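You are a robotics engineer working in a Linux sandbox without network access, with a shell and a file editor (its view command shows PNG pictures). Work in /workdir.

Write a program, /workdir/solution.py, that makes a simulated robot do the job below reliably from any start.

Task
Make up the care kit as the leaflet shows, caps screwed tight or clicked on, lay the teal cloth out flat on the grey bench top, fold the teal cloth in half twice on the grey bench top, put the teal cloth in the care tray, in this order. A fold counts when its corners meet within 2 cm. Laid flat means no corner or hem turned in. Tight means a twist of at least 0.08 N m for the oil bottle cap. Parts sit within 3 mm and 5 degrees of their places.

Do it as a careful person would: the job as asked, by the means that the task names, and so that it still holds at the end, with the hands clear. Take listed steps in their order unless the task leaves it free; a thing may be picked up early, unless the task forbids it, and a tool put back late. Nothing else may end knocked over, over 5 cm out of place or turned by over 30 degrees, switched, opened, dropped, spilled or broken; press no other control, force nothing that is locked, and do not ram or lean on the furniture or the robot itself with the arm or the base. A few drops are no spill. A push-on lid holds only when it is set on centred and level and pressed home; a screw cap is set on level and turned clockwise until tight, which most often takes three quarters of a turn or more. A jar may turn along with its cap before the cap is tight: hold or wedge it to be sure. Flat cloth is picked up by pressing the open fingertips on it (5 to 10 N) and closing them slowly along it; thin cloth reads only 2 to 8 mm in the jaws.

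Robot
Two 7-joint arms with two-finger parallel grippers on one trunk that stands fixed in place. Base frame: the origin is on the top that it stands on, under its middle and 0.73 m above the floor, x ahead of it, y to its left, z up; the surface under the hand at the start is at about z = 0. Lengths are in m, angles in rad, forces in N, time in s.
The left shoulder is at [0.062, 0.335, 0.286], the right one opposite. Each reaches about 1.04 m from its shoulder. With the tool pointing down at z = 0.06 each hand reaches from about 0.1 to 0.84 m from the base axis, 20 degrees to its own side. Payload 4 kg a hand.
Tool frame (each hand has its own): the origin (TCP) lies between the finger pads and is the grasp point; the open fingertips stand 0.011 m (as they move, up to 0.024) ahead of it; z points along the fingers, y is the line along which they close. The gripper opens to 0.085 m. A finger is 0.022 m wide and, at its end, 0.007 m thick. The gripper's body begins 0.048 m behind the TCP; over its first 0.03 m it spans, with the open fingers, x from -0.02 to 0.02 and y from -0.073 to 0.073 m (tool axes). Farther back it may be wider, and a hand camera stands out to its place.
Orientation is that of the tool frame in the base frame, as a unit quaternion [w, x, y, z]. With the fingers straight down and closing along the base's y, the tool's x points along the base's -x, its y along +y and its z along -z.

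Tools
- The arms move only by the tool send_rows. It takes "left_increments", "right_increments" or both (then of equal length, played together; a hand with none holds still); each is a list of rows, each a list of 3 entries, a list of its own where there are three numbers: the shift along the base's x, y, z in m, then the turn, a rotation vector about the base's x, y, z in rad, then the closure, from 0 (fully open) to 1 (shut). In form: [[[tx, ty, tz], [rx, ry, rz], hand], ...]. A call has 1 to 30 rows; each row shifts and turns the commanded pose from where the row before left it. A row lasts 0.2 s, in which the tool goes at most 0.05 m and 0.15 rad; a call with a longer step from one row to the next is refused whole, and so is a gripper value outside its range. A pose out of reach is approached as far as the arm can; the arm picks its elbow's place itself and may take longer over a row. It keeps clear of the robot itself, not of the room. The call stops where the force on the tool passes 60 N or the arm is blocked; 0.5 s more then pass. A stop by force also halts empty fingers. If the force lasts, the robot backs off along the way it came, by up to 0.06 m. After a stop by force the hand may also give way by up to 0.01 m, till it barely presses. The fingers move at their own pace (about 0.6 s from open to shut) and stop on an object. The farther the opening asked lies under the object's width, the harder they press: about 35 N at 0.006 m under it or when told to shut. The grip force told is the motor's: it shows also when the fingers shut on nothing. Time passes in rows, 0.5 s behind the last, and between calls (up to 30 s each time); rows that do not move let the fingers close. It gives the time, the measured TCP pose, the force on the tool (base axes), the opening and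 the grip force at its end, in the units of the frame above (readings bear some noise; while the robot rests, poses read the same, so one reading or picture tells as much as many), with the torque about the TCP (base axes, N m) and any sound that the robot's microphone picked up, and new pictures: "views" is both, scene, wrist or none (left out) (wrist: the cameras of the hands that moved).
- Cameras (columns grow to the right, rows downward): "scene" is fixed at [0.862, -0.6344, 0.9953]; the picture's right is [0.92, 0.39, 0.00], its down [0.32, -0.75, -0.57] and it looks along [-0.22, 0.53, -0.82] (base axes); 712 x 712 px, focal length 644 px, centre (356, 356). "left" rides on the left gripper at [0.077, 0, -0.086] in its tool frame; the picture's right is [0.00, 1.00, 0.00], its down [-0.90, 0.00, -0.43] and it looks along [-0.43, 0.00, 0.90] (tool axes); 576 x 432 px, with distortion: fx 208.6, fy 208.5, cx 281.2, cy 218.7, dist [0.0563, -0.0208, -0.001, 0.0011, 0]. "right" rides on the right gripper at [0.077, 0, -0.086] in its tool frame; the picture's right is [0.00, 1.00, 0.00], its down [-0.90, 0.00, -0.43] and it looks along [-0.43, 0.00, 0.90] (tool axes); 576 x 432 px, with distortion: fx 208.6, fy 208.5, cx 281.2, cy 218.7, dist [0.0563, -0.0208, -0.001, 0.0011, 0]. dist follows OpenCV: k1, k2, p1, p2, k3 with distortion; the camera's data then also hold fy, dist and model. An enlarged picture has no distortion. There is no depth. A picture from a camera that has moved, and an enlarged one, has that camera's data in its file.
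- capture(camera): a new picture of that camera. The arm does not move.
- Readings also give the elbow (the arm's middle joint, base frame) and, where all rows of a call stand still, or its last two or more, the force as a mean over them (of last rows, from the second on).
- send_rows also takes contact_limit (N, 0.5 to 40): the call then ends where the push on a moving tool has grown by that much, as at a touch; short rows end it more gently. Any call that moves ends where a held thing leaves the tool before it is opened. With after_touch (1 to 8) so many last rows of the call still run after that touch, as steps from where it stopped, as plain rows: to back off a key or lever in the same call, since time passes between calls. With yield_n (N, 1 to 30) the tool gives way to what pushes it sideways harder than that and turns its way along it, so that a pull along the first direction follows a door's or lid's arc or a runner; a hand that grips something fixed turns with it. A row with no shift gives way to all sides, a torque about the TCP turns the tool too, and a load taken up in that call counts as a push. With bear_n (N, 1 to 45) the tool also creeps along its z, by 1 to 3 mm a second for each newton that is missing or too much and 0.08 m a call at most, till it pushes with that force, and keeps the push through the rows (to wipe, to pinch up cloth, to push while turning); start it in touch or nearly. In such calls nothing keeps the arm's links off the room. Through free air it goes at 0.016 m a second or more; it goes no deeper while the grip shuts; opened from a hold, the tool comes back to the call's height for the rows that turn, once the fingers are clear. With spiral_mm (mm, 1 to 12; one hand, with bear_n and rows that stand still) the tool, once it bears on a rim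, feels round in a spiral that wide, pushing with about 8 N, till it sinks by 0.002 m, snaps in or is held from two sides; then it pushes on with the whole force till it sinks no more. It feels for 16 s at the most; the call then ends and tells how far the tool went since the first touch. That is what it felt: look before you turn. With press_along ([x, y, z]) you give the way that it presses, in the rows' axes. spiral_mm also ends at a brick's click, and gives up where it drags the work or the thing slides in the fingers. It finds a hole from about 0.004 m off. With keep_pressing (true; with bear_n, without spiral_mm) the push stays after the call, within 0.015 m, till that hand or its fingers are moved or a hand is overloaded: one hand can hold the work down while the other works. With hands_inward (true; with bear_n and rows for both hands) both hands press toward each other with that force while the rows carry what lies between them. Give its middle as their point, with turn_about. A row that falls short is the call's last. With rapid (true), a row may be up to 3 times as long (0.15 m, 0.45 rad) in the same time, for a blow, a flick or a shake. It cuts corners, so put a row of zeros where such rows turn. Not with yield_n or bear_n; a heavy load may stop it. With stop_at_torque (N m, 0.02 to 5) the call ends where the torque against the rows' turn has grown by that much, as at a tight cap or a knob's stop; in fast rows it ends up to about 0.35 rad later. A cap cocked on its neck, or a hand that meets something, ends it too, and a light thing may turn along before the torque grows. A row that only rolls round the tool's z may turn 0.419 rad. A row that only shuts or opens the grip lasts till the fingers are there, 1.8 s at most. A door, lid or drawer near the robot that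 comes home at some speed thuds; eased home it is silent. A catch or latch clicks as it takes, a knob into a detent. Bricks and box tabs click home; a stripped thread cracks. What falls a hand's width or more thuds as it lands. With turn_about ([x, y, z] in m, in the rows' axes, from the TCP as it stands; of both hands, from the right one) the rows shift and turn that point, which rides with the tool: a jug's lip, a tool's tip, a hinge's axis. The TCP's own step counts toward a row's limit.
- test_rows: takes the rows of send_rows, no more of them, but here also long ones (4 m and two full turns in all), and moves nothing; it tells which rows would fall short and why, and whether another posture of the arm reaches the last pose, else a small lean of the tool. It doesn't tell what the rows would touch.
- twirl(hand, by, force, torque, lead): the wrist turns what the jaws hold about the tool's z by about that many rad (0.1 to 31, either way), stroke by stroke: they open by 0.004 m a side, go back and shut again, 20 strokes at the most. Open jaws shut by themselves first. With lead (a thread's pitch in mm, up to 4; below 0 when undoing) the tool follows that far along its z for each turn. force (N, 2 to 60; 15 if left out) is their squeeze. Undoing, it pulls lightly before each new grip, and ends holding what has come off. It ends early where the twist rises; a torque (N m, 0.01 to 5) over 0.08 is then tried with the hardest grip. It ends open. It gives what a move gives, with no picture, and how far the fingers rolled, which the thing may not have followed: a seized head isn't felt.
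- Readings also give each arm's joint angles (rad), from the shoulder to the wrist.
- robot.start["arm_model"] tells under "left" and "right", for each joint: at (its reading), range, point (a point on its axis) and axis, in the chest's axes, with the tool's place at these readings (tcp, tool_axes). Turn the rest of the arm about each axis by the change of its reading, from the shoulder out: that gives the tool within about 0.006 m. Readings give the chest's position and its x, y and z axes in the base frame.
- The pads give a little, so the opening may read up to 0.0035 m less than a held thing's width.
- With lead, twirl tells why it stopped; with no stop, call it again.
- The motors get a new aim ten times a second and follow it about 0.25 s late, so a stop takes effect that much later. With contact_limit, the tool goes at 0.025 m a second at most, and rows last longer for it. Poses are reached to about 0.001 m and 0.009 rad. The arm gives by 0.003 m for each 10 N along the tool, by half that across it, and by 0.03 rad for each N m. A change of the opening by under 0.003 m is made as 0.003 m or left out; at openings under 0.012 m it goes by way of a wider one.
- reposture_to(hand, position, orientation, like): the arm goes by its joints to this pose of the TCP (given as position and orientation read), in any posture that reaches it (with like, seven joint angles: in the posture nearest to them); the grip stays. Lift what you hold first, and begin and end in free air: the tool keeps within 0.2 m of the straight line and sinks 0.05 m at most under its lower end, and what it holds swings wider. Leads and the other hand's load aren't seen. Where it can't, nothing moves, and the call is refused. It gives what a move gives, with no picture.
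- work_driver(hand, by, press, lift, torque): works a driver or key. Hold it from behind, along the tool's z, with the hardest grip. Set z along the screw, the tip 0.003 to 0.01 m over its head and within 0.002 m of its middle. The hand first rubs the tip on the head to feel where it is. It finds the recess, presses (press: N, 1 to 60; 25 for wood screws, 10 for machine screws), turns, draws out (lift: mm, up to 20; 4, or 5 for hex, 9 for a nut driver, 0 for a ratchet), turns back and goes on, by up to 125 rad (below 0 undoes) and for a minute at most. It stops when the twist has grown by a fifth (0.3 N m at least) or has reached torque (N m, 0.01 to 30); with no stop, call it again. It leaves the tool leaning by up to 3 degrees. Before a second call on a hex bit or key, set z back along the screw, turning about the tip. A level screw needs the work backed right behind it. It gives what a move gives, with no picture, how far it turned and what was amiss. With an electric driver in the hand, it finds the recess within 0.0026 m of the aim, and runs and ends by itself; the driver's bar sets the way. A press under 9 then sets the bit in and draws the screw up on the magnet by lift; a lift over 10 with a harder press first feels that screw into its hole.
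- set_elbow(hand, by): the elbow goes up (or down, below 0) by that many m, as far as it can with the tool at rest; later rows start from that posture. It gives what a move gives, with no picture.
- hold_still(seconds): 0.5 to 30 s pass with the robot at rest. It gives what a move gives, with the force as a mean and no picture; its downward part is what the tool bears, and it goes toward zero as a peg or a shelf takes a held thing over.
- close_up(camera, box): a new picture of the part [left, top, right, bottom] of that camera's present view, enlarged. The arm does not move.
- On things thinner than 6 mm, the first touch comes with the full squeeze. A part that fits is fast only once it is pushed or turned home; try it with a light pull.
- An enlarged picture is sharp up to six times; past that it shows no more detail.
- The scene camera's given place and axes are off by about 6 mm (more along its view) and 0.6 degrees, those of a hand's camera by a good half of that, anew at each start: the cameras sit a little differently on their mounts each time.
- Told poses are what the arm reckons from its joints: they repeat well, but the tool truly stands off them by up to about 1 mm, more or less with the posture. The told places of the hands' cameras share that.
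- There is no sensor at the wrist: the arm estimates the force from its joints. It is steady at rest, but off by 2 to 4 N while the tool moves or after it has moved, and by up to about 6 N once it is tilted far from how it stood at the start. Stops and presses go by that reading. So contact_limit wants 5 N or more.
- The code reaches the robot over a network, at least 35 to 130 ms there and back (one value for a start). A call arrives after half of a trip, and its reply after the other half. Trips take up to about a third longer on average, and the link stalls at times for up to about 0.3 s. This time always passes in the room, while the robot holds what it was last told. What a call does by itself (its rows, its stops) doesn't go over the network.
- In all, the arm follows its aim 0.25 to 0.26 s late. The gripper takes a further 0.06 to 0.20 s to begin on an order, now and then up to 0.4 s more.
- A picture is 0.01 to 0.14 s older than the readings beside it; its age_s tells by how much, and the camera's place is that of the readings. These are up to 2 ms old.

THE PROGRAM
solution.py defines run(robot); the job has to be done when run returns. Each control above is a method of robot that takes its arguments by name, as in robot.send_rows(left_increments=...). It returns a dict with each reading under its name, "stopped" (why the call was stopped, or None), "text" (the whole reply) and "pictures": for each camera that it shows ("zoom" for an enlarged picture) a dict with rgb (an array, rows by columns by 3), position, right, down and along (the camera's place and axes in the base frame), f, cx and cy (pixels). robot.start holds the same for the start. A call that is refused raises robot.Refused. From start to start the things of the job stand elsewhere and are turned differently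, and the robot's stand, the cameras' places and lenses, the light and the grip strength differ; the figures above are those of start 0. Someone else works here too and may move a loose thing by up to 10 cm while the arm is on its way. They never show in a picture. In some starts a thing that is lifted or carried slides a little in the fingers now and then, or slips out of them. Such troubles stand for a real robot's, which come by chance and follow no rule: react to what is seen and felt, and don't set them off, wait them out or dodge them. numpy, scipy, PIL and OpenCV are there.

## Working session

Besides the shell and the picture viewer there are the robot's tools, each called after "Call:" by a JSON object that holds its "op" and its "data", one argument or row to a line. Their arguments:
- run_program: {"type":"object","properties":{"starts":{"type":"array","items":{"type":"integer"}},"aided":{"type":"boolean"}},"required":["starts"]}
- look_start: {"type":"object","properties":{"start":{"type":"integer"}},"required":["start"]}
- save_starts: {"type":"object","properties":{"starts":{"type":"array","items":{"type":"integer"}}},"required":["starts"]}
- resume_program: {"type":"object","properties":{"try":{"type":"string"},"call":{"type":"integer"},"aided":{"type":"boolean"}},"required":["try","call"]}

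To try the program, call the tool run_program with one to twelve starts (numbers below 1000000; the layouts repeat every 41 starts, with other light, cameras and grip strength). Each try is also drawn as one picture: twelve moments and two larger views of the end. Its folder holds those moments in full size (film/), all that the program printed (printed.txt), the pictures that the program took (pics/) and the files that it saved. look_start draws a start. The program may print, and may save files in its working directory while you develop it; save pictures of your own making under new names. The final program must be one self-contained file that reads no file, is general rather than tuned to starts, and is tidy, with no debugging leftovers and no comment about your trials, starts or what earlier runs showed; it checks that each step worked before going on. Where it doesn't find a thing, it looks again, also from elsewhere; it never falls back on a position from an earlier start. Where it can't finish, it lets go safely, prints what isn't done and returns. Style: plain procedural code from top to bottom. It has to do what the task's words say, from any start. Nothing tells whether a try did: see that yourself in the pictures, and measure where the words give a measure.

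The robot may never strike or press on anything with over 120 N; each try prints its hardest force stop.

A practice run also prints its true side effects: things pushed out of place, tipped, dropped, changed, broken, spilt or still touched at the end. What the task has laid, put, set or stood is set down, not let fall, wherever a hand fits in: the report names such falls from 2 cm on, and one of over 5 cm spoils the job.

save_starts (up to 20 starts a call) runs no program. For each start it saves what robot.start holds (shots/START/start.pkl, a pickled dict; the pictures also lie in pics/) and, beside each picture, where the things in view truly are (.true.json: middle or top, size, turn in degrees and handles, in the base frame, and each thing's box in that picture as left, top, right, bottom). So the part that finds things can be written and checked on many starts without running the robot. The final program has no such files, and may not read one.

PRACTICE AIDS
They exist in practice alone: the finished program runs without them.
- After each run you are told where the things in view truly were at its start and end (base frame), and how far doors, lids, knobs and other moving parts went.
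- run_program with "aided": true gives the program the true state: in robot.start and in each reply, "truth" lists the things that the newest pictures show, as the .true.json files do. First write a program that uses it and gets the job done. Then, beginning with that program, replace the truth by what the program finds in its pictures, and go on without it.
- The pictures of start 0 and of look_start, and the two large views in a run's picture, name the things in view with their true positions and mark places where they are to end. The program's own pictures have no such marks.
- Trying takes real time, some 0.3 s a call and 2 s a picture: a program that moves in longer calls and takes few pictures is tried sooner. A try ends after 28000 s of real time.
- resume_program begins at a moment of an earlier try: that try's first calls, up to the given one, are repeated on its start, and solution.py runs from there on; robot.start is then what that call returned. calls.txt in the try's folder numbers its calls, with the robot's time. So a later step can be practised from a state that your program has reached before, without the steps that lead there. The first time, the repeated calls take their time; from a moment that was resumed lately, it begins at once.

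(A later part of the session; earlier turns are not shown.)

```bash
cd /workdir && cat src/d_fold.py && cat exp/f4.py exp/f5.py && cat tmp/vis.py
```

```text
# ---------------------------------------------------------------- folding and stowing the cloth

T = dict(over={1: vec(0.016, 0.019), 2: vec(0.017, 0.022), 4: vec(0.019, 0.027)}, x=vec(0.0155, 0.0175), bite=vec(0.02, 0.022), slant=vec(0.62, 0.8),
         mid=1.05, end=0.65, roll0=0.2, roll1=2.85, deep=vec(0.02, 0.028), land=0.011, gap=0.06, short=0.009)
SIDES = np.array([[1], [-1]])
ROLLS = vec(0, np.pi)


def corners_from(P, ahead):
    """The outline's near corners and its far ones, each left and right."""
    K = four_sides(P)[0]
    K = np.roll(K, 2 - np.argmax((K + np.roll(K, 1, 0)) @ ahead), 0)
    outs = [unit(unit(K[k] - K[k - 1]) + unit(K[k] - K[k - 3])) for k in range(4)]
    C = np.array([P[np.argmax(P @ out)] + 0.002 * out for out in outs])
    return C[[3, 0]], C[[2, 1]]


def slide(far, goal, marks, gap):
    """Presses on the cloth and draws it till the side with these corners runs along y, with its middle at goal.

    marks: for each hand, how far behind that side and how far to the left it presses.
    """
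    ahead = unit(np.cross(far[0] - far[1], EZ))
    turn, depth = -bearing(ahead), np.mean([back for back, _ in marks.values()])
    first, last = far.mean(0) - depth * ahead, goal - depth * EX
    arms = {h: rot(-EZ * turn) @ vec(depth - back, left, 0) for h, (back, left) in marks.items()}
    closing = arms.get("left", np.cross(EZ, ahead))
    yaws = {h: easy_yaw(h, first + arm, closing, turn, last + rot(EZ * turn) @ arm, 0.1 * EX) for h, arm in arms.items()}

    def poses(t):
        outs = {h: rot(EZ * t * turn) @ arm for h, arm in arms.items()}
        return {h: tips_at(h, first + t * (last - first) + out + 0.003 * EZ, yaws[h] + t * turn, gap,
                           making_way(h, unit(out), yaws[h] + t * turn)) for h, out in outs.items()}
    trace("SLIDE", np.degrees(turn), first, last, [(fits(poses(t)), len(marks) > 1 and arms_apart(poses(t)), lean_of(poses(t))) for t in (0, 0.5, 1)], np.degrees(list(yaws.values())))
    if not fits(poses(0)) or "left" not in marks and not done(go("left", vec(0.45, 0.4, 0.33))):
        return False
    if done(move(*way_onto(poses(0)))):
        move({"rows": 3}, *[{**poses(t), "speed": 0.075} for t in (0.25, 0.5, 0.75, 1)], {"rows": 1}, bear_n=5)
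    lift_off(marks)
    return True


def from_the_side(h, p, slant, roll, gap=0.0, way=EX):
    """The pose of a hand that comes in from its side at a slant, rolled about its axis, with its lower fingertip at p.

    It leans as far as the reach needs, and as it takes to keep the left arm above the leaflet.
    """
    out = SIDE_OF[h] * np.cross(EZ, way)
    z, up = -out * np.sin(slant) - EZ * np.cos(slant), EZ * np.sin(slant) - out * np.cos(slant)
    x = way * np.cos(roll) + up * np.sin(roll)
    for lean in np.arange(0, 0.5, 0.01):
        R = rot(lean * unit(np.cross(z, EX))) @ np.column_stack([x, np.cross(z, x), z])
        tcp = p + np.sign(R[2, 1]) * R[:, 1] * gap / 2 - reach_of_tips(gap) * R[:, 2]
        if arm_span(h, tcp, R) < min(0.697, 0.523 + 0.58 * (tcp - 0.31 * R[:, 2])[2] + (h == "right")):
            break
    return tcp, R, gap


def both(points, slant, rolls, gap=0.0, speed=0.12, way=EX):
    """A leg that brings the lower fingertips of the left and the right hand to these points."""
    each = zip(HANDS, points, slant * np.ones(2), rolls * np.ones(2))
    return {"speed": speed, "direct": True, **{h: from_the_side(h, p, s, roll, gap, way) for h, p, s, roll in each}}


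def points_of(h, legs):
    return np.array([leg[h][0] + hand_points(leg[h][2]) @ leg[h][1].T for leg in legs])


def folding(first, last):
    """Legs that take the fingertips over in an arc, and legs that then let go and draw the fingers out."""
    arc = ((0.09, 0.04, 0.6), (0.25, 0.093, 1.1), (0.43, 0.124, 1.45), (0.61, 0.124, 1.75), (0.79, 0.097, 2.1),
           (0.92, 0.055, 2.45), (0.985, 0.018, T["roll1"] - 0.1), (1, 0, T["roll1"]))
    over = [both(first + t * (last - first) + height * (EZ - 0.03 * EY * SIDES),
                 np.interp(t, (0, 0.25, 0.7, 1), (0.75, T["mid"], T["mid"], T["end"])), ROLLS + roll) for t, height, roll in arc]
    out = [both(last + aside * EY * SIDES + z * EZ, T["end"], ROLLS + T["roll1"], 0.02, speed)
           for aside, z, speed in (*[(0, 0, 0.12)] * 3, (0.035, 0.003, 0.06), (0.035, 0.09, 0.2))]
    return over, out


def left_limit():
    """How far to the left the cloth may lie, for the left hand to have room beside the tray as it folds."""
    def clearance(y):
        over, out = folding(*(vec(x, y - 0.02, 0.01) * np.ones((2, 1)) for x in (EDGE + 0.015, EDGE + 0.015 - CLOTH)))
        return min(0.006, room(np.vstack(points_of("left", over + out)), ["bench"]))
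    return max(min(0.06, free_middle()[1] + 0.16) - np.arange(0, 0.09, 0.01), key=clearance)


def over_the_edge(P, ahead, layers, lengths):
    """Slides the cloth till the side that faces ahead just overhangs the bench's front edge.

    Gives its near corners then and its far ones, or None if it won't go there.
    """
    limit, over = left_limit(), T["over"][layers]
    for _ in range(5):
        near, far = corners_from(P, ahead)
        seen = far[:, 0] - EDGE
        far = np.array([b + np.clip(length - norm(b - a), 0, 0.014) * unit(b - a) for a, b, length in zip(near, far, lengths)])
        excess, goal = far[:, 0] - EDGE - over, vec(EDGE + over.mean(), limit - norm(far[0] - far[1]) / 2, 0)
        trace("EDGE", goal, near, far, seen, excess)
        if ahead[0] > 0.9 and -0.04 < far[0, 1] - limit < 0.01:
            if -0.004 < excess.min() and excess.max() < 0.005:
                rim = P[abs(P[:, 0] - EDGE + 0.005) < 0.01, 1]
                return near, np.column_stack([far[:, 0], (rim.max(), rim.min()), (0, 0)])
            goal[1] = far[:, 1].mean()
        back = 0.065 if excess.mean() < 0 else lengths.mean() - 0.065
        far -= np.outer(over - over.mean(), unit((far - near).sum(0)))
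        if layers == 1:
            slid = slide(far, goal, dict(left=(back, 0.122), right=(back, -0.122)), 0.0)
        elif layers == 2 and abs(bearing((far - near).sum(0))) > 0.25:
            goal = vec(free_middle()[0] + CLOTH / 2, max(goal[1], -0.02), 0)
            slid = slide(far, goal, dict(right=(0.055, 0), left=(0.238, 0)), 0.06)
        else:
            slid = slide(far, goal, dict(right=(back, 0)), OPEN)
        if not slid:
            break
        P, ahead = look_at_cloth(goal - EX * lengths.mean() / 2), EX
        show(P, [], "slid%d" % layers)
    return None


def scooping(points, rolls):
    """Legs that set the hands down beside the corners, legs that scoop these up as the hands shut, and legs that back out."""
    def leg(aside, z, gap=T["gap"], speed=0.05):
        return both(points + (aside * SIDES.T).T * EY + np.outer(z * np.ones(2), EZ), T["slant"], rolls + T["roll0"], gap, speed)
    entry, deep = T["bite"] * (1 - np.sin(T["slant"])), -0.003 - T["deep"]
    beside = [both(points + vec(-0.06, 0, 0.18) + 0.1 * EY * SIDES, T["slant"], 1.25 * rolls + T["roll0"], T["gap"], 0.24),
              leg(0.05, 0.04, speed=0.2), leg(0.05, deep, speed=0.09)]
    under = [leg(entry, deep, speed=0.06), leg(entry, -0.003 - T["bite"] * np.cos(T["slant"])), leg(0, 0, speed=0.04)]
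    shut = [leg(0, 0, gap) for gap in (*np.linspace(T["gap"], 0.015, 6)[1:], 0)]
    return beside, under + shut, [leg(0.05, -0.004, 0.04), *beside[1::-1]]


def take_corners(far, rolls):
    """Takes the overhanging corners by their faces: a finger slips in under each and lifts it as the hand shuts.

    Gives the places of these fingertips, or None with both hands empty and clear.
    """
    points = np.column_stack([EDGE + T["x"], far[:, 1] - T["bite"] * SIDES[:, 0], (0.003, 0.003)])
    beside, scoop, out = scooping(points, rolls)
    trace("CLAMP", points, [arm_span(h, *beside[2][h][:2]) for h in HANDS])
    taken = done(move(*beside[:2]))
    if taken:
        raise_elbow()
        taken = done(move(beside[2], {}))
        trace("ELBOW", S["left"]["elbow"], S["left"]["force"], S["right"]["force"])
    for h in HANDS[::-1]:
        steps = [{h: leg[h], "speed": leg["speed"]} for leg in scoop]
        taken = taken and done(move(*steps, {"rows": 3})) and holds(h)
    trace("GAPS", [S[h]["gap"] for h in HANDS], [S[h]["force"] for h in HANDS])
    trace("stage", "clamped", points.mean(0), np.ptp(points[:, 1]) / 2 + 0.06)
    if taken:
        return points
    move({**{h: (None, None, 0.04) for h in HANDS}, "rows": 3}, *out)
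    return None


def at_the_corners(P, ahead, layers, rolls):
    """Brings the side that faces ahead over the edge and takes its corners; gives the near ones, these and the fingertips."""
    lengths = np.linalg.norm(np.subtract(*corners_from(P, ahead)), axis=1) - 0.002
    for _ in range(3):
        corners = over_the_edge(P, ahead, layers, lengths)
        if corners is None:
            break
        points = take_corners(corners[1], rolls)
        if points is not None:
            return *corners, points
        P, ahead = look_at_cloth(corners[1].mean(0) - EX * lengths.mean() / 2), EX
        show(P, [], "missed")
    return None


def carry(legs):
    """Plays legs with the cloth in both hands, and tells whether they still have it."""
    return done(move(*legs)) and all(map(holds, HANDS))


def near_corners(near):
    """The corners that still lie on the bench, as the left hand sees them in the middle of a fold; the scoop draws them along."""
    P = outline(snap("left", near.mean(0), np.ptp(near[:, 1]) / 2 + 0.05, 0.0), near.mean(0), 0.003)
    if P is None:
        return near
    outs = (SIDES * EY - EX) / np.sqrt(2)
    seen = np.array([P[np.argmax(P @ out - (np.linalg.norm(P - p, axis=1) > 0.04))] + 0.002 * out for p, out in zip(near, outs)])
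    trace("NEAR", seen, seen - near)
    return np.where(np.linalg.norm(seen - near, axis=1, keepdims=True) < 0.025, seen, near)


def fold(P, ahead, layers):
    """Folds the side that faces ahead over onto the opposite one, and gives the outline then."""
    taken = at_the_corners(P, ahead, layers, ROLLS)
    if taken:
        near, far, first = taken
        offset = (far - first) * (1, -1, 0) + vec(T["short"], 0, T["land"] + 0.002 * layers) - 0.001 * EY * SIDES
        over, out = folding(first, near + offset)
        trace("FOLD", first, near + offset, [room(np.vstack(points_of(h, over + out)), ["bench"]) for h in HANDS])
        if carry(over[:4] + [{"rows": 2}]):
            near = near_corners(near)
            trace("stage", "hang", (first + near).mean(0) / 2 + 0.05 * EZ, 0.2)
            over, out = folding(first, near + offset)
            if carry(over[4:]):
                trace("stage", "laid", near.mean(0) + 0.05 * EX, 0.2)
        move(*out)
        S["trailing"] = -EX
    return look_at_cloth()


def ways_in(reach, half):
    """Legs that lay the folded cloth, which hangs so far from the hands, into the tray's compartment; the easiest first."""
    (c, R), ways = S["tray"], []
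    path = ((reach - 0.05, reach + 0.05, 1.45, 0.0), (reach + 0.006, reach + 0.035, 1.45, 0.0), (reach - 0.015, reach - 0.02, 1.2, 0.0),
            (0.045, 0.04, 0.8, 0.0), (0.012, 0.012, 0.45, 0.0), (0, 0, 0.3, 0.0), (0, 0, 0.3, 0.016))
    for way, *slants in itertools.product((R[:, 0], R[:, 1], -R[:, 0], -R[:, 1]), *[(0.65, 0.55, 0.42, 0.3)] * 2):
        if way[0] > 0.3:
            ends = c + R @ vec(0, -0.039, 0.02) + (reach - CLOTH / 4) * way + half * SIDES * np.cross(EZ, way)
            legs = [both(ends - back * way + z * EZ, np.maximum(slants, 0.55 * roll), roll, gap, 0.14, way) for back, z, roll, gap in path]
            hands = [points_of(h, legs[1:]) for h in HANDS]
            apart = np.linalg.norm(hands[0][2:, :, None] - hands[1][2:, None], axis=3).min()
            spans = [arm_span(h, *legs[-1][h][:2]) for h in HANDS]
            skew = sum(abs(legs[-1][h][1][:, 2] @ way) for h in HANDS)
            cost = skew - sum(slants) + 500 * max(0, 0.003 - room(np.vstack(hands).reshape(-1, 3))) + 200 * max(0, 0.012 - apart)
            ways.append((cost + 50 * max(0, max(spans) - 0.69), legs, slants, bearing(way), room(np.vstack(hands).reshape(-1, 3)), apart, skew))
    ways = sorted(ways, key=lambda way: way[0])
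    trace("WAYSIN", [w[:1] + w[2:] for w in ways[:2]])
    return [way[1] for way in ways]


def drawn_back(leg, by, speed):
    return {"speed": speed, **{h: (leg[h][0] - by * leg[h][1][:, 2],) for h in HANDS}}


def stow(P):
    """Lifts the folded cloth by two corners, one of them with all its loose ends, and lays it into the tray."""
    taken = at_the_corners(P, -EY, 4, 0)
    if not taken:
        return False
    near, _, first = taken
    lift = [both(first - back * EX + z * EZ, slant, roll)
            for back, z, slant, roll in ((0.02, 0.035, 0.7, 0.8), (0.08, 0.11, 0.8, 1.3), (0.11, 0.18, 0.8, 1.45))]
    options = ways_in((first - near)[:, 0].mean(), norm(first[0] - first[1]) / 2 - 0.002)
    legs = next((legs for legs in options[:6] if reachable(*lift[1:], *legs[1:6:2])), options[0])
    if not carry(lift):
        move(*lift[::-1], both(first - 0.05 * EX + 0.01 * EZ, T["slant"], T["roll0"]), {h: (None, None, 0.03) for h in HANDS})
        lift_off(HANDS)
        return False
    laid = carry(legs[:2] + [{"rows": 3}])
    trace("stage", "hang", S["tray"][0] + 0.07 * EZ, 0.18)
    laid = carry(legs[2:6]) and laid
    trace("stage", "laid", S["tray"][0], 0.16)
    move(legs[6], {"rows": 2}, drawn_back(legs[6], 0.04, 0.06), drawn_back(legs[6], 0.12, 0.2))
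    return laid
def seen(P,text,r=0.2):
    show(P,[],text); snap('left',P.mean(0),r,0.0); return P
def chain(P):
    P=seen(fold(P,EX,1),'fold1'); lies_folded(P,CLOTH,CLOTH/2)
    if not 0.44<spread(P)<0.6: return
    P=seen(fold(P,-EY,2),'fold2',0.12); lies_folded(P,CLOTH/2,CLOTH/2)
    if not 0.2<spread(P)<0.32: return
    if stow(P):
        P=seen(look_at_cloth(S['tray'][0]-0.035*S['tray'][1][:,1],0.01),'end',0.12); lies_folded(P,CLOTH/2,CLOTH/2)
def run(robot):
    dev_begin(robot); S['wall']=1400; S['trailing']=EY
    sid=S['sid']
    log('T',T)
    try:
        ready_arms(); calibrate_left()
        S['things']={n:seat_of(n) for n in NAMES}
        while True:
            P=open_cloth(); show(P,[],'flat')
            chain(P)
    except Enough: pass
    except Failed as e:
        log('FAILED',e); print('FAILED',e)
import sys; sys.path.insert(0,'/workdir')
import numpy as np, pickle
exec(open('/workdir/solution.py').read())
def cam(p,R):
    C=np.column_stack([(0,1,0),(-.9,0,-.43),(-.43,0,.9)]); C=C/np.linalg.norm(C,axis=0)
    return dict(p=p+R@vec(.077,0,-.086),R=R@C,f=208.6,fy=208.5,cx=281.2,cy=218.7,dist=[0.0563,-0.0208,-0.001,0.0011,0])
for cx in (.548,.61,.69):
  for y in (.3,.0,-.1,-.2):
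    R=down(-np.pi,-.08); p=hand_for_eye('left',vec(min(cx+.02,.585),y,.43),R); R=leaned('left',p,R,span=.7); v=cam(p,R)
    xs=np.arange(.2,1,.002); top=[max(x for x in xs if project(v,vec(x,y+d,0))[1]>4) for d in (-.15,0,.15)]
    t=[p+R@vec(.011,s*.046,.011) for s in (-1,1)]; sh=[v['p']+(q-v['p'])*v['p'][2]/(v['p'][2]-q[2]) for q in t]
    print(cx,y,'lean %.2f'%np.arccos(-R[2,2]),'top',np.round(top,3),'tips',np.round(sh,3)[:,:2].tolist())
img=np.zeros((432*2,576*3,3),np.uint8)
for r,(yl,yr) in enumerate(((.04,-.21),(.03,-.075))):
  first=np.array([[.7545,yl,.003],[.7565,yr,.003]]); near=np.array([[.465,yl+.02,.003],[.465,yr-.022,.003]])
  over,out=folding(first,first-vec(.282,0,-.01))
  for c,k in enumerate((2,3,4)):
    p,R,g=over[k]['left']; v=cam(p,R); im=img[432*r:432*r+432,576*c:576*c+576]
    hp=hand_points(0)[:78]
    for q in project(v,p+hp@R.T): cv2.circle(im,tuple(q.astype(int)),2,(255,255,255),-1)
    p2,R2,_=over[k]['right']
    for q in project(v,p2+hand_points(0)@R2.T): cv2.circle(im,tuple(np.clip(q,-999,999).astype(int)),1,(120,120,255),-1)
    for a,b in ((near[0],near[1]),(near[0],near[0]+.1*EX),(near[1],near[1]+.1*EX)):
        for q in project(v,np.linspace(a,b,60)): cv2.circle(im,tuple(q.astype(int)),1,(0,255,0),-1)
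    cv2.rectangle(im,(0,0),(575,431),(90,90,90))
Image.fromarray(img).save('/workdir/tmp/m.png')
```

```bash
cd /workdir && cat src/a_core.py src/b_sight.py src/z_dev.py
```

```text
import itertools

import numpy as np
import cv2
from scipy import ndimage
from scipy.optimize import least_squares
from scipy.spatial.transform import Rotation

HANDS = ("left", "right")
EX, EY, EZ = np.eye(3)
OPEN = 0.085
SIDE_OF = {"left": 1, "right": -1}
S = {}


class Failed(Exception):
    """A step could not be done."""


# ---------------------------------------------------------------- geometry

def vec(*a):
    return np.array(a, float)


def norm(v):
    return float(np.linalg.norm(v))


def unit(v):
    return np.asarray(v, float) / max(norm(v), 1e-12)


def rot(v):
    return cv2.Rodrigues(np.array(v, float))[0]


def rotvec(R):
    return Rotation.from_matrix(R).as_rotvec()


def wrap(a):
    return (a + np.pi) % (2 * np.pi) - np.pi


def heading(a):
    return vec(np.cos(a), np.sin(a), 0)


def bearing(v):
    return float(np.arctan2(v[1], v[0]))


def at(p, z):
    return vec(p[0], p[1], z)


def frame(z, y):
    """Axes (as columns) with the given z and with y as near to the given one as can be."""
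    z = unit(z)
    x = unit(np.cross(y, z))
    return np.column_stack([x, np.cross(z, x), z])


def down(yaw, lean=0.0):
    """Tool pointing down, its camera looking along the heading yaw; lean swings the fingers that way."""
    return frame(-EZ * np.cos(lean) + heading(yaw) * np.sin(lean), heading(yaw + np.pi / 2))


def yaw_of(R):
    return bearing(R[:, 1]) - np.pi / 2


# ---------------------------------------------------------------- motion

def note(reply):
    """Keeps the readings of a reply, and what was heard."""
    S["heard"] += " ".join(line for line in reply.get("text", "").split("\n") if line.startswith("heard"))
    for h in HANDS:
        if h + "_position" in reply:
            w, x, y, z = reply[h + "_orientation"]
            S[h].update(p=vec(*reply[h + "_position"]), R=Rotation.from_quat([x, y, z, w]).as_matrix(),
                        gap=reply[h + "_finger_gap"], force=vec(*reply[h + "_contact_force"]),
                        q=vec(*reply[h + "_joint angles"]), squeeze=reply[h + "_grip_force"], elbow=vec(*reply[h + "_elbow"]))
    return reply


def resync(h):
    """Takes the measured pose as the commanded one."""
    S[h].update(aim=S[h]["p"].copy(), aim_R=S[h]["R"].copy())


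def begin(robot):
    S.update(robot=robot, first=robot.start, left={}, right={}, scene={}, things={}, placed=[], held=None, heard="")
    note(robot.start)
    for h in HANDS:
        S[h]["grip"] = closure(S[h]["gap"])
        resync(h)


def closure(gap):
    return float(np.clip(1 - gap / OPEN, 0, 1))


def reach_of_tips(gap):
    """How far the fingertips stand ahead of the TCP."""
    return 0.024 - 0.013 * (gap / OPEN) ** 2.6


def shoulder(h):
    return vec(0.06, 0.33 * SIDE_OF[h], 0.286)


def turn_between(h, p0, R0, roll, p1, R1):
    """Splits a turn into a swing of the tool's z and a roll round it that the last wrist joint allows."""
    axis = np.cross(R0[:, 2], R1[:, 2])
    swing = unit(axis) * np.arctan2(norm(axis), R0[:, 2] @ R1[:, 2])
    twist = float(rotvec((rot(swing) @ R0).T @ R1)[2])
    swept = wrap(bearing(p1 - 0.31 * R1[:, 2] - shoulder(h)) - bearing(p0 - 0.31 * R0[:, 2] - shoulder(h)))
    ends = [(roll + SIDE_OF[h] * (t + swept), t) for t in (twist, twist - 2 * np.pi, twist + 2 * np.pi)]
    end, twist = min(ends, key=lambda e: 20 * max(0, abs(e[0]) - 3.0) + abs(e[1]))
    return swing, twist, end


def roll_along(h, poses):
    """The largest angle of the last wrist joint, and all its turning, on a way through these poses."""
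    p, R, roll = S[h]["aim"], S[h]["aim_R"], S[h]["q"][6]
    most, turns = 0.0, []
    for p1, R1 in poses:
        _, twist, roll = turn_between(h, p, R, roll, p1, R1)
        p, R, most = p1, R1, max(most, abs(roll))
        turns.append(abs(twist))
    return most, turns


def arm_span(h, p, R):
    """From the shoulder to the wrist."""
    return norm(p - 0.31 * R[:, 2] - shoulder(h))


def leaned(h, p, R, axis=None, span=0.69):
    """The axes R, leaned no more than it takes to reach p with a bent elbow."""
    if axis is None:
        axis = unit(np.cross(p - shoulder(h), EZ))
    options = [rot(axis * a) @ R for a in sorted(np.radians(np.arange(-40, 41, 2)), key=abs)]
    return min(options, key=lambda option: max(arm_span(h, p, option), span))


def rows_for(legs, coarse=False):
    """Poses for legs such as {"left": (position, axes, gap), "speed": m a second}; None keeps what is.

    With "direct" a hand rolls the short way whatever its wrist's angle; with "ease" its fingers move by degrees.
    """
    hands = [h for h in HANDS if any(h in leg for leg in legs)]
    state = {h: [S[h]["aim"], S[h]["aim_R"], S[h]["grip"], S[h]["q"][6]] for h in hands}
    poses = {h: [] for h in hands}
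    for leg in legs:
        parts, n = {}, leg.get("rows", 1)
        for h in hands:
            p0, R0, g0, roll = state[h]
            p1, R1, gap = (tuple(leg.get(h, ())) + (None,) * 3)[:3]
            p1, R1 = (p0 if p1 is None else vec(*p1)), (R0 if R1 is None else R1)
            g1 = g0 if gap is None else closure(gap)
            swing, twist, roll = turn_between(h, p0, R0, 0.0 if leg.get("direct") else roll, p1, R1)
            n = max(n, norm(p1 - p0) / (0.2 * leg.get("speed", 0.24)), np.hypot(norm(swing), twist) / 0.147)
            parts[h], state[h] = (p0, p1, R0, swing, twist, g0, g1), [p1, R1, g1, roll]
        n = int(np.ceil(min(n / 6, 4) if coarse else n - 1e-6))
        for h, (p0, p1, R0, swing, twist, g0, g1) in parts.items():
            for t in np.arange(1, n + 1) / n:
                g = g0 + t * (g1 - g0) if leg.get("ease") else g1
                poses[h].append((p0 + t * (p1 - p0), rot(t * swing) @ R0 @ rot(EZ * t * twist), g))
    return poses


def increments(poses):
    rows = {}
    for h, path in poses.items():
        before = [(S[h]["aim"], S[h]["aim_R"], 0)] + path
        rows[h + "_increments"] = [[(p - p0).tolist(), rotvec(R @ R0.T).tolist(), float(np.clip(g, 0, 1))]
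                                   for (p0, R0, _), (p, R, g) in zip(before, path)]
    return rows


def reachable(*legs):
    try:
        text = S["robot"].test_rows(**increments(rows_for(legs, coarse=True)))["text"]
    except S["robot"].Refused as refusal:
        text = "fall short " + str(refusal)
    trace("test", text)
    return "fall short" not in text


def miss(h):
    """How far the hand is from its commanded pose, a turn counting as the way it makes 0.15 m off."""
    return max(norm(S[h]["p"] - S[h]["aim"]), 0.15 * norm(rotvec(S[h]["R"] @ S[h]["aim_R"].T)))


def move(*legs, **options):
    """Plays the legs one after the other; gives the last reply, with "done" if nothing stopped them."""
    poses = rows_for(legs)
    count = len(next(iter(poses.values())))
    for first in range(0, count, 30):
        part = {h: path[first:first + 30] for h, path in poses.items()}
        reply = note(S["robot"].send_rows(**increments(part), **options))
        for h, path in part.items():
            S[h].update(zip(("aim", "aim_R", "grip"), path[-1]))
        if not reply["stopped"] and "bear_n" not in options and max(map(miss, part)) > 0.003:
            reply = note(S["robot"].send_rows(**increments({h: path[-1:] for h, path in part.items()})))
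        reply["done"] = not reply["stopped"] and ("bear_n" in options or max(map(miss, part)) < 0.014)
        trace("move", reply, poses)
        for h in part:
            if reply["stopped"] or "bear_n" in options or (miss(h) > 0.002 and norm(S[h]["force"]) < 8):
                resync(h)
        if not reply["done"]:
            break
    return reply


def done(reply):
    return reply["done"]


def go(h, p=None, R=None, gap=None, speed=0.24, **options):
    return move({h: (p, R, gap), "speed": speed}, **options)


# ---------------------------------------------------------------- pictures

def view_of(camera, pic):
    """A picture with its camera's place, corrected by what is known of the mount."""
    v = dict(rgb=pic["rgb"], camera=camera, f=pic["f"], fy=pic.get("fy", pic["f"]), cx=pic["cx"], cy=pic["cy"],
             dist=pic.get("dist"), told_p=vec(*pic["position"]),
             told_R=Rotation.from_matrix(np.column_stack([pic["right"], pic["down"], pic["along"]])).as_matrix())
    if camera in HANDS:
        v.update(tcp=S[camera]["p"].copy(), tool=S[camera]["R"].copy(), gap=S[camera]["gap"])
    return mounted(v, S[camera].get("mount", np.zeros(6)))


def mounted(v, mount):
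    return dict(v, p=v["told_p"] + v["told_R"] @ mount[:3], R=v["told_R"] @ rot(mount[3:]))


def project(v, points):
    q = (np.asarray(points, float) - v["p"]) @ v["R"]
    z = np.maximum(q[..., 2], 1e-3)
    x, y = q[..., 0] / z, q[..., 1] / z
    if v["dist"] is not None:
        k1, k2, p1, p2, _ = v["dist"]
        r2 = np.minimum(x * x + y * y, 3.0)
        s = 1 + k1 * r2 + k2 * r2 * r2
        x, y = x * s + 2 * p1 * x * y + p2 * (r2 + 2 * x * x), y * s + p1 * (r2 + 2 * y * y) + 2 * p2 * x * y
    return np.stack([v["f"] * x + v["cx"] - 0.5, v["fy"] * y + v["cy"] - 0.5], -1)


def ray(v, pixel):
    return unit(v["R"] @ vec((pixel[0] + 0.5 - v["cx"]) / v["f"], (pixel[1] + 0.5 - v["cy"]) / v["fy"], 1))


def camera_now(camera):
    """The camera's whole view as it stands now, without a picture."""
    first = S["first"]
    v = view_of(camera, first["pictures"][camera])
    if camera in HANDS:
        w, x, y, z = first[camera + "_orientation"]
        turn = S[camera]["R"] @ Rotation.from_quat([x, y, z, w]).as_matrix().T
        v["told_p"] = S[camera]["p"] + turn @ (v["told_p"] - vec(*first[camera + "_position"]))
        v["told_R"] = turn @ v["told_R"]
    return mounted(v, np.zeros(6))


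def snap(camera, centre, radius, height=None):
    """An enlarged picture of a ball round centre, or of a drum of that half height."""
    v = camera_now(camera)
    if height is None:
        across = frame(centre - v["p"], v["R"][:, 1])
        rim = [centre + radius * across @ heading(a) for a in np.arange(12) * np.pi / 6]
    else:
        rim = [centre + radius * heading(a) + EZ * z for a in np.arange(12) * np.pi / 6 for z in (-height, height)]
    uv = project(v, rim)
    size = vec(v["rgb"].shape[1], v["rgb"].shape[0])
    low, high = np.clip(uv.min(0), 0, size), np.clip(uv.max(0), 0, size)
    half = np.minimum(np.maximum((high - low) / 2, size / 12), size / 2)
    middle = np.clip((low + high) / 2, half, size - half)
    box = [int(round(b)) for b in (*(middle - half), *(middle + half))]
    reply = note(S["robot"].close_up(camera=camera, box=box))
    v = view_of(camera, reply["pictures"]["zoom"])
    trace("snap", reply, v)
    return v


def hand_for_eye(h, eye, R):
    """Where the TCP has to be for the hand's camera to be at eye."""
    return vec(*eye) - R @ vec(0.077, 0, -0.086)


def plan_view(v, centre, half, z=0.0, pitch=0.001, image=None):
    """The picture redrawn on the level z: rows run along x, columns along y. Also gives what was in view."""
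    n = int(round(2 * half / pitch))
    steps = (np.arange(n) + 0.5) * pitch - half
    x, y = np.meshgrid(centre[0] + steps, centre[1] + steps, indexing="ij")
    uv = project(v, np.stack([x, y, np.full_like(x, z)], -1)).astype(np.float32)
    image = v["rgb"] if image is None else image
    seen = cv2.remap(np.ones(image.shape[:2], np.uint8), uv[..., 0], uv[..., 1], cv2.INTER_NEAREST) > 0
    return cv2.remap(image, uv[..., 0], uv[..., 1], cv2.INTER_LINEAR), seen


# ---------------------------------------------------------------- fitting shapes to pictures

def rings(*levels, square=0.0):
    """The corners of a convex piece, from (height, radius) pairs in mm; square pushes each quarter outward."""
    a = (np.arange(48) + 0.5) * np.pi / 24
    x, y = np.cos(a), np.sin(a)
    return np.vstack([np.column_stack([r * x + square * np.sign(x), r * y + square * np.sign(y), z + 0 * a])
                      for z, r in levels]) / 1000


def along_loop(points, way, step):
    """Points at even steps round a closed loop, measured along its image "way"; gives their segments too."""
    run = np.r_[0, np.cumsum(np.linalg.norm(np.roll(way, -1, 0) - way, axis=1))]
    place = np.interp(np.arange(step / 2, run[-1], step), run, np.arange(len(run)))
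    k = place.astype(int) % len(points)
    return points[k] + (place % 1)[:, None] * (np.roll(points, -1, 0) - points)[k], k


def hull_in(v, points):
    """The outline of a convex piece in a picture: its corners' numbers, their pixels and the outward normals."""
    uv = project(v, points)
    order = cv2.convexHull(uv.astype(np.float32), returnPoints=False)[:, 0]
    sides = np.roll(uv[order], -1, 0) - uv[order]
    return order, uv[order], sides[:, ::-1] * (1, -1) / (np.linalg.norm(sides, axis=1)[:, None] + 1e-9)


def covered(pixels, hull, margin):
    _, uv, normals = hull
    return (pixels @ normals.T - (uv * normals).sum(1)).max(1) < margin


def silhouette(pieces, c, R, v):
    """Points of a thing's outline in its own frame, with the outward normals in the picture."""
    hulls = [hull_in(v, c + piece @ R.T) for piece in pieces]
    step = max(2.0, 0.0015 * v["f"] / norm(c - v["p"]))
    points, normals = [], []
    for piece, hull in zip(pieces, hulls):
        P, k = along_loop(piece[hull[0]], hull[1], step)
        keep = np.ones(len(P), bool)
        for other in hulls:
            if other is not hull and np.ptp(piece[:, 2]) > 0:
                keep &= ~covered(project(v, c + P @ R.T), other, 0.2)
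        points.append(P[keep])
        normals.append(hull[2][k][keep])
    return np.vstack(points), np.vstack(normals)


def sample(image, uv):
    return cv2.remap(image, uv.astype(np.float32), None, cv2.INTER_LINEAR, borderMode=cv2.BORDER_REPLICATE)


def in_picture(v, uv, margin=3):
    return ((uv > margin) & (uv < vec(*v["rgb"].shape[1::-1]) - margin - 1)).all(-1)


def smooth(v):
    if "smooth" not in v:
        v["smooth"] = cv2.GaussianBlur(v["rgb"].astype(np.float32), (0, 0), 0.7)
    return v["smooth"]


def nearest_edges(image, uv, normals, reach):
    """Looks across each pixel for a strong edge nearby; gives the way to it and how clear it is, from 0 to 1."""
    step = max(0.5, reach / 16)
    offsets = np.arange(-int(reach / step) - 3, int(reach / step) + 4) * step
    line = sample(image, uv[:, None] + offsets[:, None] * normals[:, None])
    if line.ndim == 2:
        change = np.maximum(line[:, :-4] - line[:, 4:], 0)
    else:
        jump = line[:, :-4] - line[:, 4:]
        change = np.linalg.norm(jump - 0.5 * jump.mean(2, keepdims=True), axis=2)
    before, here, after = change[:, :-2], change[:, 1:-1], change[:, 2:]
    merit = np.sqrt(here) * ((here >= before) & (here >= after)) * (1 - 0.6 * (offsets[3:-3] / reach) ** 2)
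    k = (np.arange(len(uv)), merit.argmax(1))
    shift = 0.5 * (before - after)[k] / np.minimum((before - 2 * here + after)[k], -1e-6)
    return offsets[3:-3][k[1]] + step * np.clip(shift, -1, 1), np.clip((here[k] - 3) / 12, 0, 1) * (merit[k] > 0)


def fit(edges, c, R, views, reaches, loose, image=smooth, mount=None):
    """Moves a thing from the pose c, R till its edges lie on those of the pictures.

    reaches: how far to look in each round. loose: how far the pose may stray, along and about its own axes.
    With mount, the camera's place on the hand is fitted too. Gives the pose, the share of the edges seen, the mount.
    """
    spans = np.r_[loose, [] if mount is None else [0.004] * 3 + [0.007] * 3]
    x = np.r_[np.zeros(6), [] if mount is None else mount] / spans

    def state(x):
        x = x * spans
        return c + R @ x[:3], R @ rot(x[3:6]), views if mount is None else [mounted(v, x[6:]) for v in views]

    def gaps(x):
        c1, R1, posed = state(x)
        return np.concatenate([((project(posed[k], c1 + P @ R1.T) - goal) * normals).sum(1)
                               for k, P, normals, goal, _, _ in matches])

    for reach in reaches:
        c1, R1, posed = state(x)
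        matches = []
        for k, v in enumerate(posed):
            P, normals = edges(c1, R1, v)
            uv = project(v, c1 + P @ R1.T)
            keep = in_picture(v, uv) & ((c1 + P @ R1.T - v["p"]) @ v["R"][:, 2] > 0.03)
            if keep.sum() > 5:
                pixels = max(2.0, reach * v["f"] / ((c1 - v["p"]) @ v["R"][:, 2]))
                way, clear = nearest_edges(image(views[k]), uv[keep], normals[keep], pixels)
                matches.append((k, P[keep], normals[keep], uv[keep] + way[:, None] * normals[keep], clear, pixels / 4 + 0 * way))
        if not matches:
            return c, R, 0.0, mount
        clear, scale = (np.concatenate([m[i] for m in matches]) for i in (4, 5))
        r = gaps(x)
        J = np.column_stack([(gaps(x + 1e-3 * e) - r) / 1e-3 for e in np.eye(len(x))])
        change = 0 * x
        for _ in range(5):
            w = 0.2 * clear / scale ** 2 / (1 + ((r + J @ change) / scale) ** 2)
            change = -np.linalg.solve(J.T * w @ J + np.eye(len(x)), J.T @ (w * r) + x)
        x = x + change
    seen = float(np.mean(clear * (abs(gaps(x)) < 1.5 * scale)))
    return state(x)[:2] + (seen, None if mount is None else (x * spans)[6:])

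# ---- development helpers
import time, pickle, os
from PIL import Image
T0=time.time(); CNT=[0]; TRUTH={}
def fmt(x):
    if isinstance(x,np.ndarray): return str(np.round(x,4).tolist())
    if isinstance(x,(float,np.floating)): return str(round(float(x),4))
    if isinstance(x,(list,tuple)): return '('+' '.join(fmt(y) for y in x)+')'
    if isinstance(x,dict): return '{'+' '.join(str(k)+':'+fmt(y) for k,y in x.items())+'}'
    return str(x)
def log(*a):
    with open('log.txt','a') as f: f.write(' '.join(fmt(x) for x in a)+'\n')
def keep_truth(reply):
    for t in reply.get('truth') or []:
        TRUTH[t['name']+(' top' if 'top' in t and t['name']=='care tray' else '')]=t
def trace(kind,*a):
    if kind=='move':
        reply,poses=a; off={h:miss(h)>0.014 for h in poses}
        keep_truth(reply); S['clock']=reply['clock']
        extra=reply['text'].split('chest axes')[1].split('\n',1)[1:]
        log('  mv t=%.1f w=%d'%(reply['clock'],time.time()-T0),*[(h[0],len(poses[h]),S[h]['p'],'e',np.round(1000*(S[h]['p']-S[h]['aim']),1),'gap',S[h]['gap'],S[h]['squeeze'],'F',S[h]['force'],'q7',S[h]['q'][6],'el',round(S[h]['elbow'][2],3),'OFF' if off[h] else '') for h in poses],*[e[:400].replace('\n',' ') for e in extra if not e.startswith('stops so far') or reply['stopped']])
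    elif kind=='snap':
        reply,v=a
        keep_truth(reply)
        CNT[0]+=1; v['id']=CNT[0]
        ok,buf=cv2.imencode('.png',v['rgb'][...,::-1]); open('v%03d.png'%CNT[0],'wb').write(buf.tobytes())
        pickle.dump(dict({k:x for k,x in v.items() if k!='rgb'},truth=dict(TRUTH)),open('v%03d.pkl'%CNT[0],'wb'))
        log('  snap',CNT[0],v['camera'])
    elif kind=='test':
        if 'every row' not in a[0]: log('  test',a[0][:330].replace('\n',' '))
    elif kind=='found':
        n=a[0]; t=TRUTH.get(TN[n])
        if n not in S['things']: log('NOTFOUND',*a)
        else:
            c,R=S['things'][n]
            log('found',n,a[1],middle_of(n,c,R),'tilt %.1f yaw %.0f'%(np.degrees(np.arccos(min(1,R[2,2]))),np.degrees(bearing(R[:,0]))),*(('err',np.round(1000*(middle_of(n,c,R)-t['centre']),1),t['tilt'],t['yaw']) if t else ()))
    elif kind=='survey':
        log('SURVEY t=%d'%(time.time()-T0),[(n,np.round(np.array(off_seat(n))*(1000,1000,57),1)) for n in S['placed'][-1:] if n in S['things']])
    elif kind=='stage':
        snap('scene',a[1],a[2]); C=np.array(TRUTH['teal cloth']['own_corners']) if 'teal cloth' in TRUTH else None
        if C is not None: log('STAGE',a[0],CNT[0],np.round(1000*C).astype(int).tolist(),np.round(1000*np.sort([norm(C[i]-C[j]) for i in range(4) for j in range(i)])).astype(int).tolist())
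    elif kind=='img':
        Image.fromarray(a[1]).save('d%03d_%s.png'%(CNT[0],a[0]))
    else: log(kind,*a)
IDS={(0.4754, 0.432, 0.3127): 0, (0.3919, 0.5143, 0.3505): 1, (0.4647, 0.5045, 0.2773): 2, (0.3949, 0.3744, 0.3131): 3, (0.4372, 0.4503, 0.3449): 4, (0.4168, 0.3496, 0.292): 5, (0.4627, 0.4927, 0.2627): 6, (0.4794, 0.5658, 0.2987): 7, (0.442, 0.4768, 0.2466): 8, (0.4069, 0.477, 0.3294): 9, (0.4994, 0.4907, 0.326): 10, (0.4241, 0.5352, 0.335): 11, (0.4317, 0.4536, 0.2793): 12, (0.516, 0.4579, 0.2992): 13, (0.4185, 0.4665, 0.3023): 14, (0.4406, 0.4909, 0.2819): 15, (0.4945, 0.5117, 0.2654): 16, (0.4664, 0.5258, 0.2838): 17, (0.2601, 0.7613, 0.2477): 18, (0.4245, 0.4613, 0.2662): 19, (0.4976, 0.4952, 0.251): 20, (0.4447, 0.4432, 0.2562): 21, (0.3929, 0.427, 0.3225): 22, (0.4583, 0.5027, 0.334): 23, (0.4159, 0.4688, 0.2643): 24, (0.4575, 0.5974, 0.2679): 25, (0.4112, 0.4731, 0.278): 26, (0.3949, 0.4362, 0.3239): 27, (0.4059, 0.4524, 0.288): 28, (0.3978, 0.3708, 0.3398): 29}
def start_id(): return IDS.get(tuple(S["robot"].start["left_position"]),-1)

def dev_begin(robot):
    if 'left_position' not in robot.start or 'right_position' not in robot.start: robot.start.update(robot.hold_still(seconds=0.5))
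    begin(robot); keep_truth(robot.start); S['sid']=start_id()
    if not all(c in (robot.start.get('pictures') or {}) for c in ('left','right','scene')):
        pics={}
        for c in ('left','right','scene'):
            r=note(robot.capture(camera=c)); pics[c]=r['pictures'][c]; keep_truth(r)
        S['first']=dict(note(robot.hold_still(seconds=0.5)),pictures=pics)
    for h in HANDS:
        if S[h]['gap']<0.012: S[h]['grip']=1.0
class Enough(Exception): pass
def show(P,marks=(),text=''):
    v=S['dbg']; centre=at(P.mean(0),0); centre=free_middle() if centre[1]<0.15 else centre; half=0.24
    img,_=plan_view(v,centre,half,0.003); img=np.clip(img*(130/max(np.median(img[img>0]),1)),0,255).astype(np.uint8)
    def px(k): q=((vec(*k[:2])-centre[:2]+half)*1000).astype(int); return int(q[1]),int(q[0])
    t=TRUTH.get('teal cloth'); text='%d %s A%.2f'%(S['sid'],text,spread(P))
    for q in P[::6]: cv2.circle(img,px(q),1,(255,255,255),-1)
    if t:
        for i,k in enumerate(t['own_corners']):
            cv2.circle(img,px(k),4,(255,0,0),2); cv2.putText(img,'%d'%i,(px(k)[0]+5,px(k)[1]),0,0.8,(255,255,0),2)
        C=np.array(t['own_corners']); d=np.sort([norm(C[i]-C[j]) for i in range(4) for j in range(i)])
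        log('TRUTH',text,t['lies_open'],t['top_z'],'pairs',np.round(1000*d),t['own_corners']); text+=' o%.2f'%(t['lies_open'])
    for m in marks: cv2.circle(img,px(m),9,(255,255,255),3)
    img=np.ascontiguousarray(img[20:460]); cv2.putText(img,text,(3,435),0,0.9,(255,255,255),2)
    S['shown']=S.get('shown',0)+1
    trace('img','%02d_plan'%S['shown'],img)
    if (S.get('clock',0)>S.get('until',1e9) or time.time()-T0>S.get('wall',1e9)) and text.split()[1] in ('ends','hem','scr','one'): raise Enough()
def drawn(v,name,c,R):
    img=v['rgb'].copy(); P,n=edges_of(name)(c,R,v)
    for u in project(v,c+P@R.T):
        if in_picture(v,u): img[int(round(u[1])),int(round(u[0]))]=(0,255,0)
    return img
TN={OIL:'worktop oil bottle',SOAP:'wood soap bottle',TIN:'beeswax tin',OIL_CAP:'oil bottle cap',SOAP_CAP:'soap bottle cap',LID:'beeswax tin lid'}

def run_no():
    import re
    m=re.findall(r'(\d\d\d)_',os.getcwd()); return int(m[-1]) if m else -1
```

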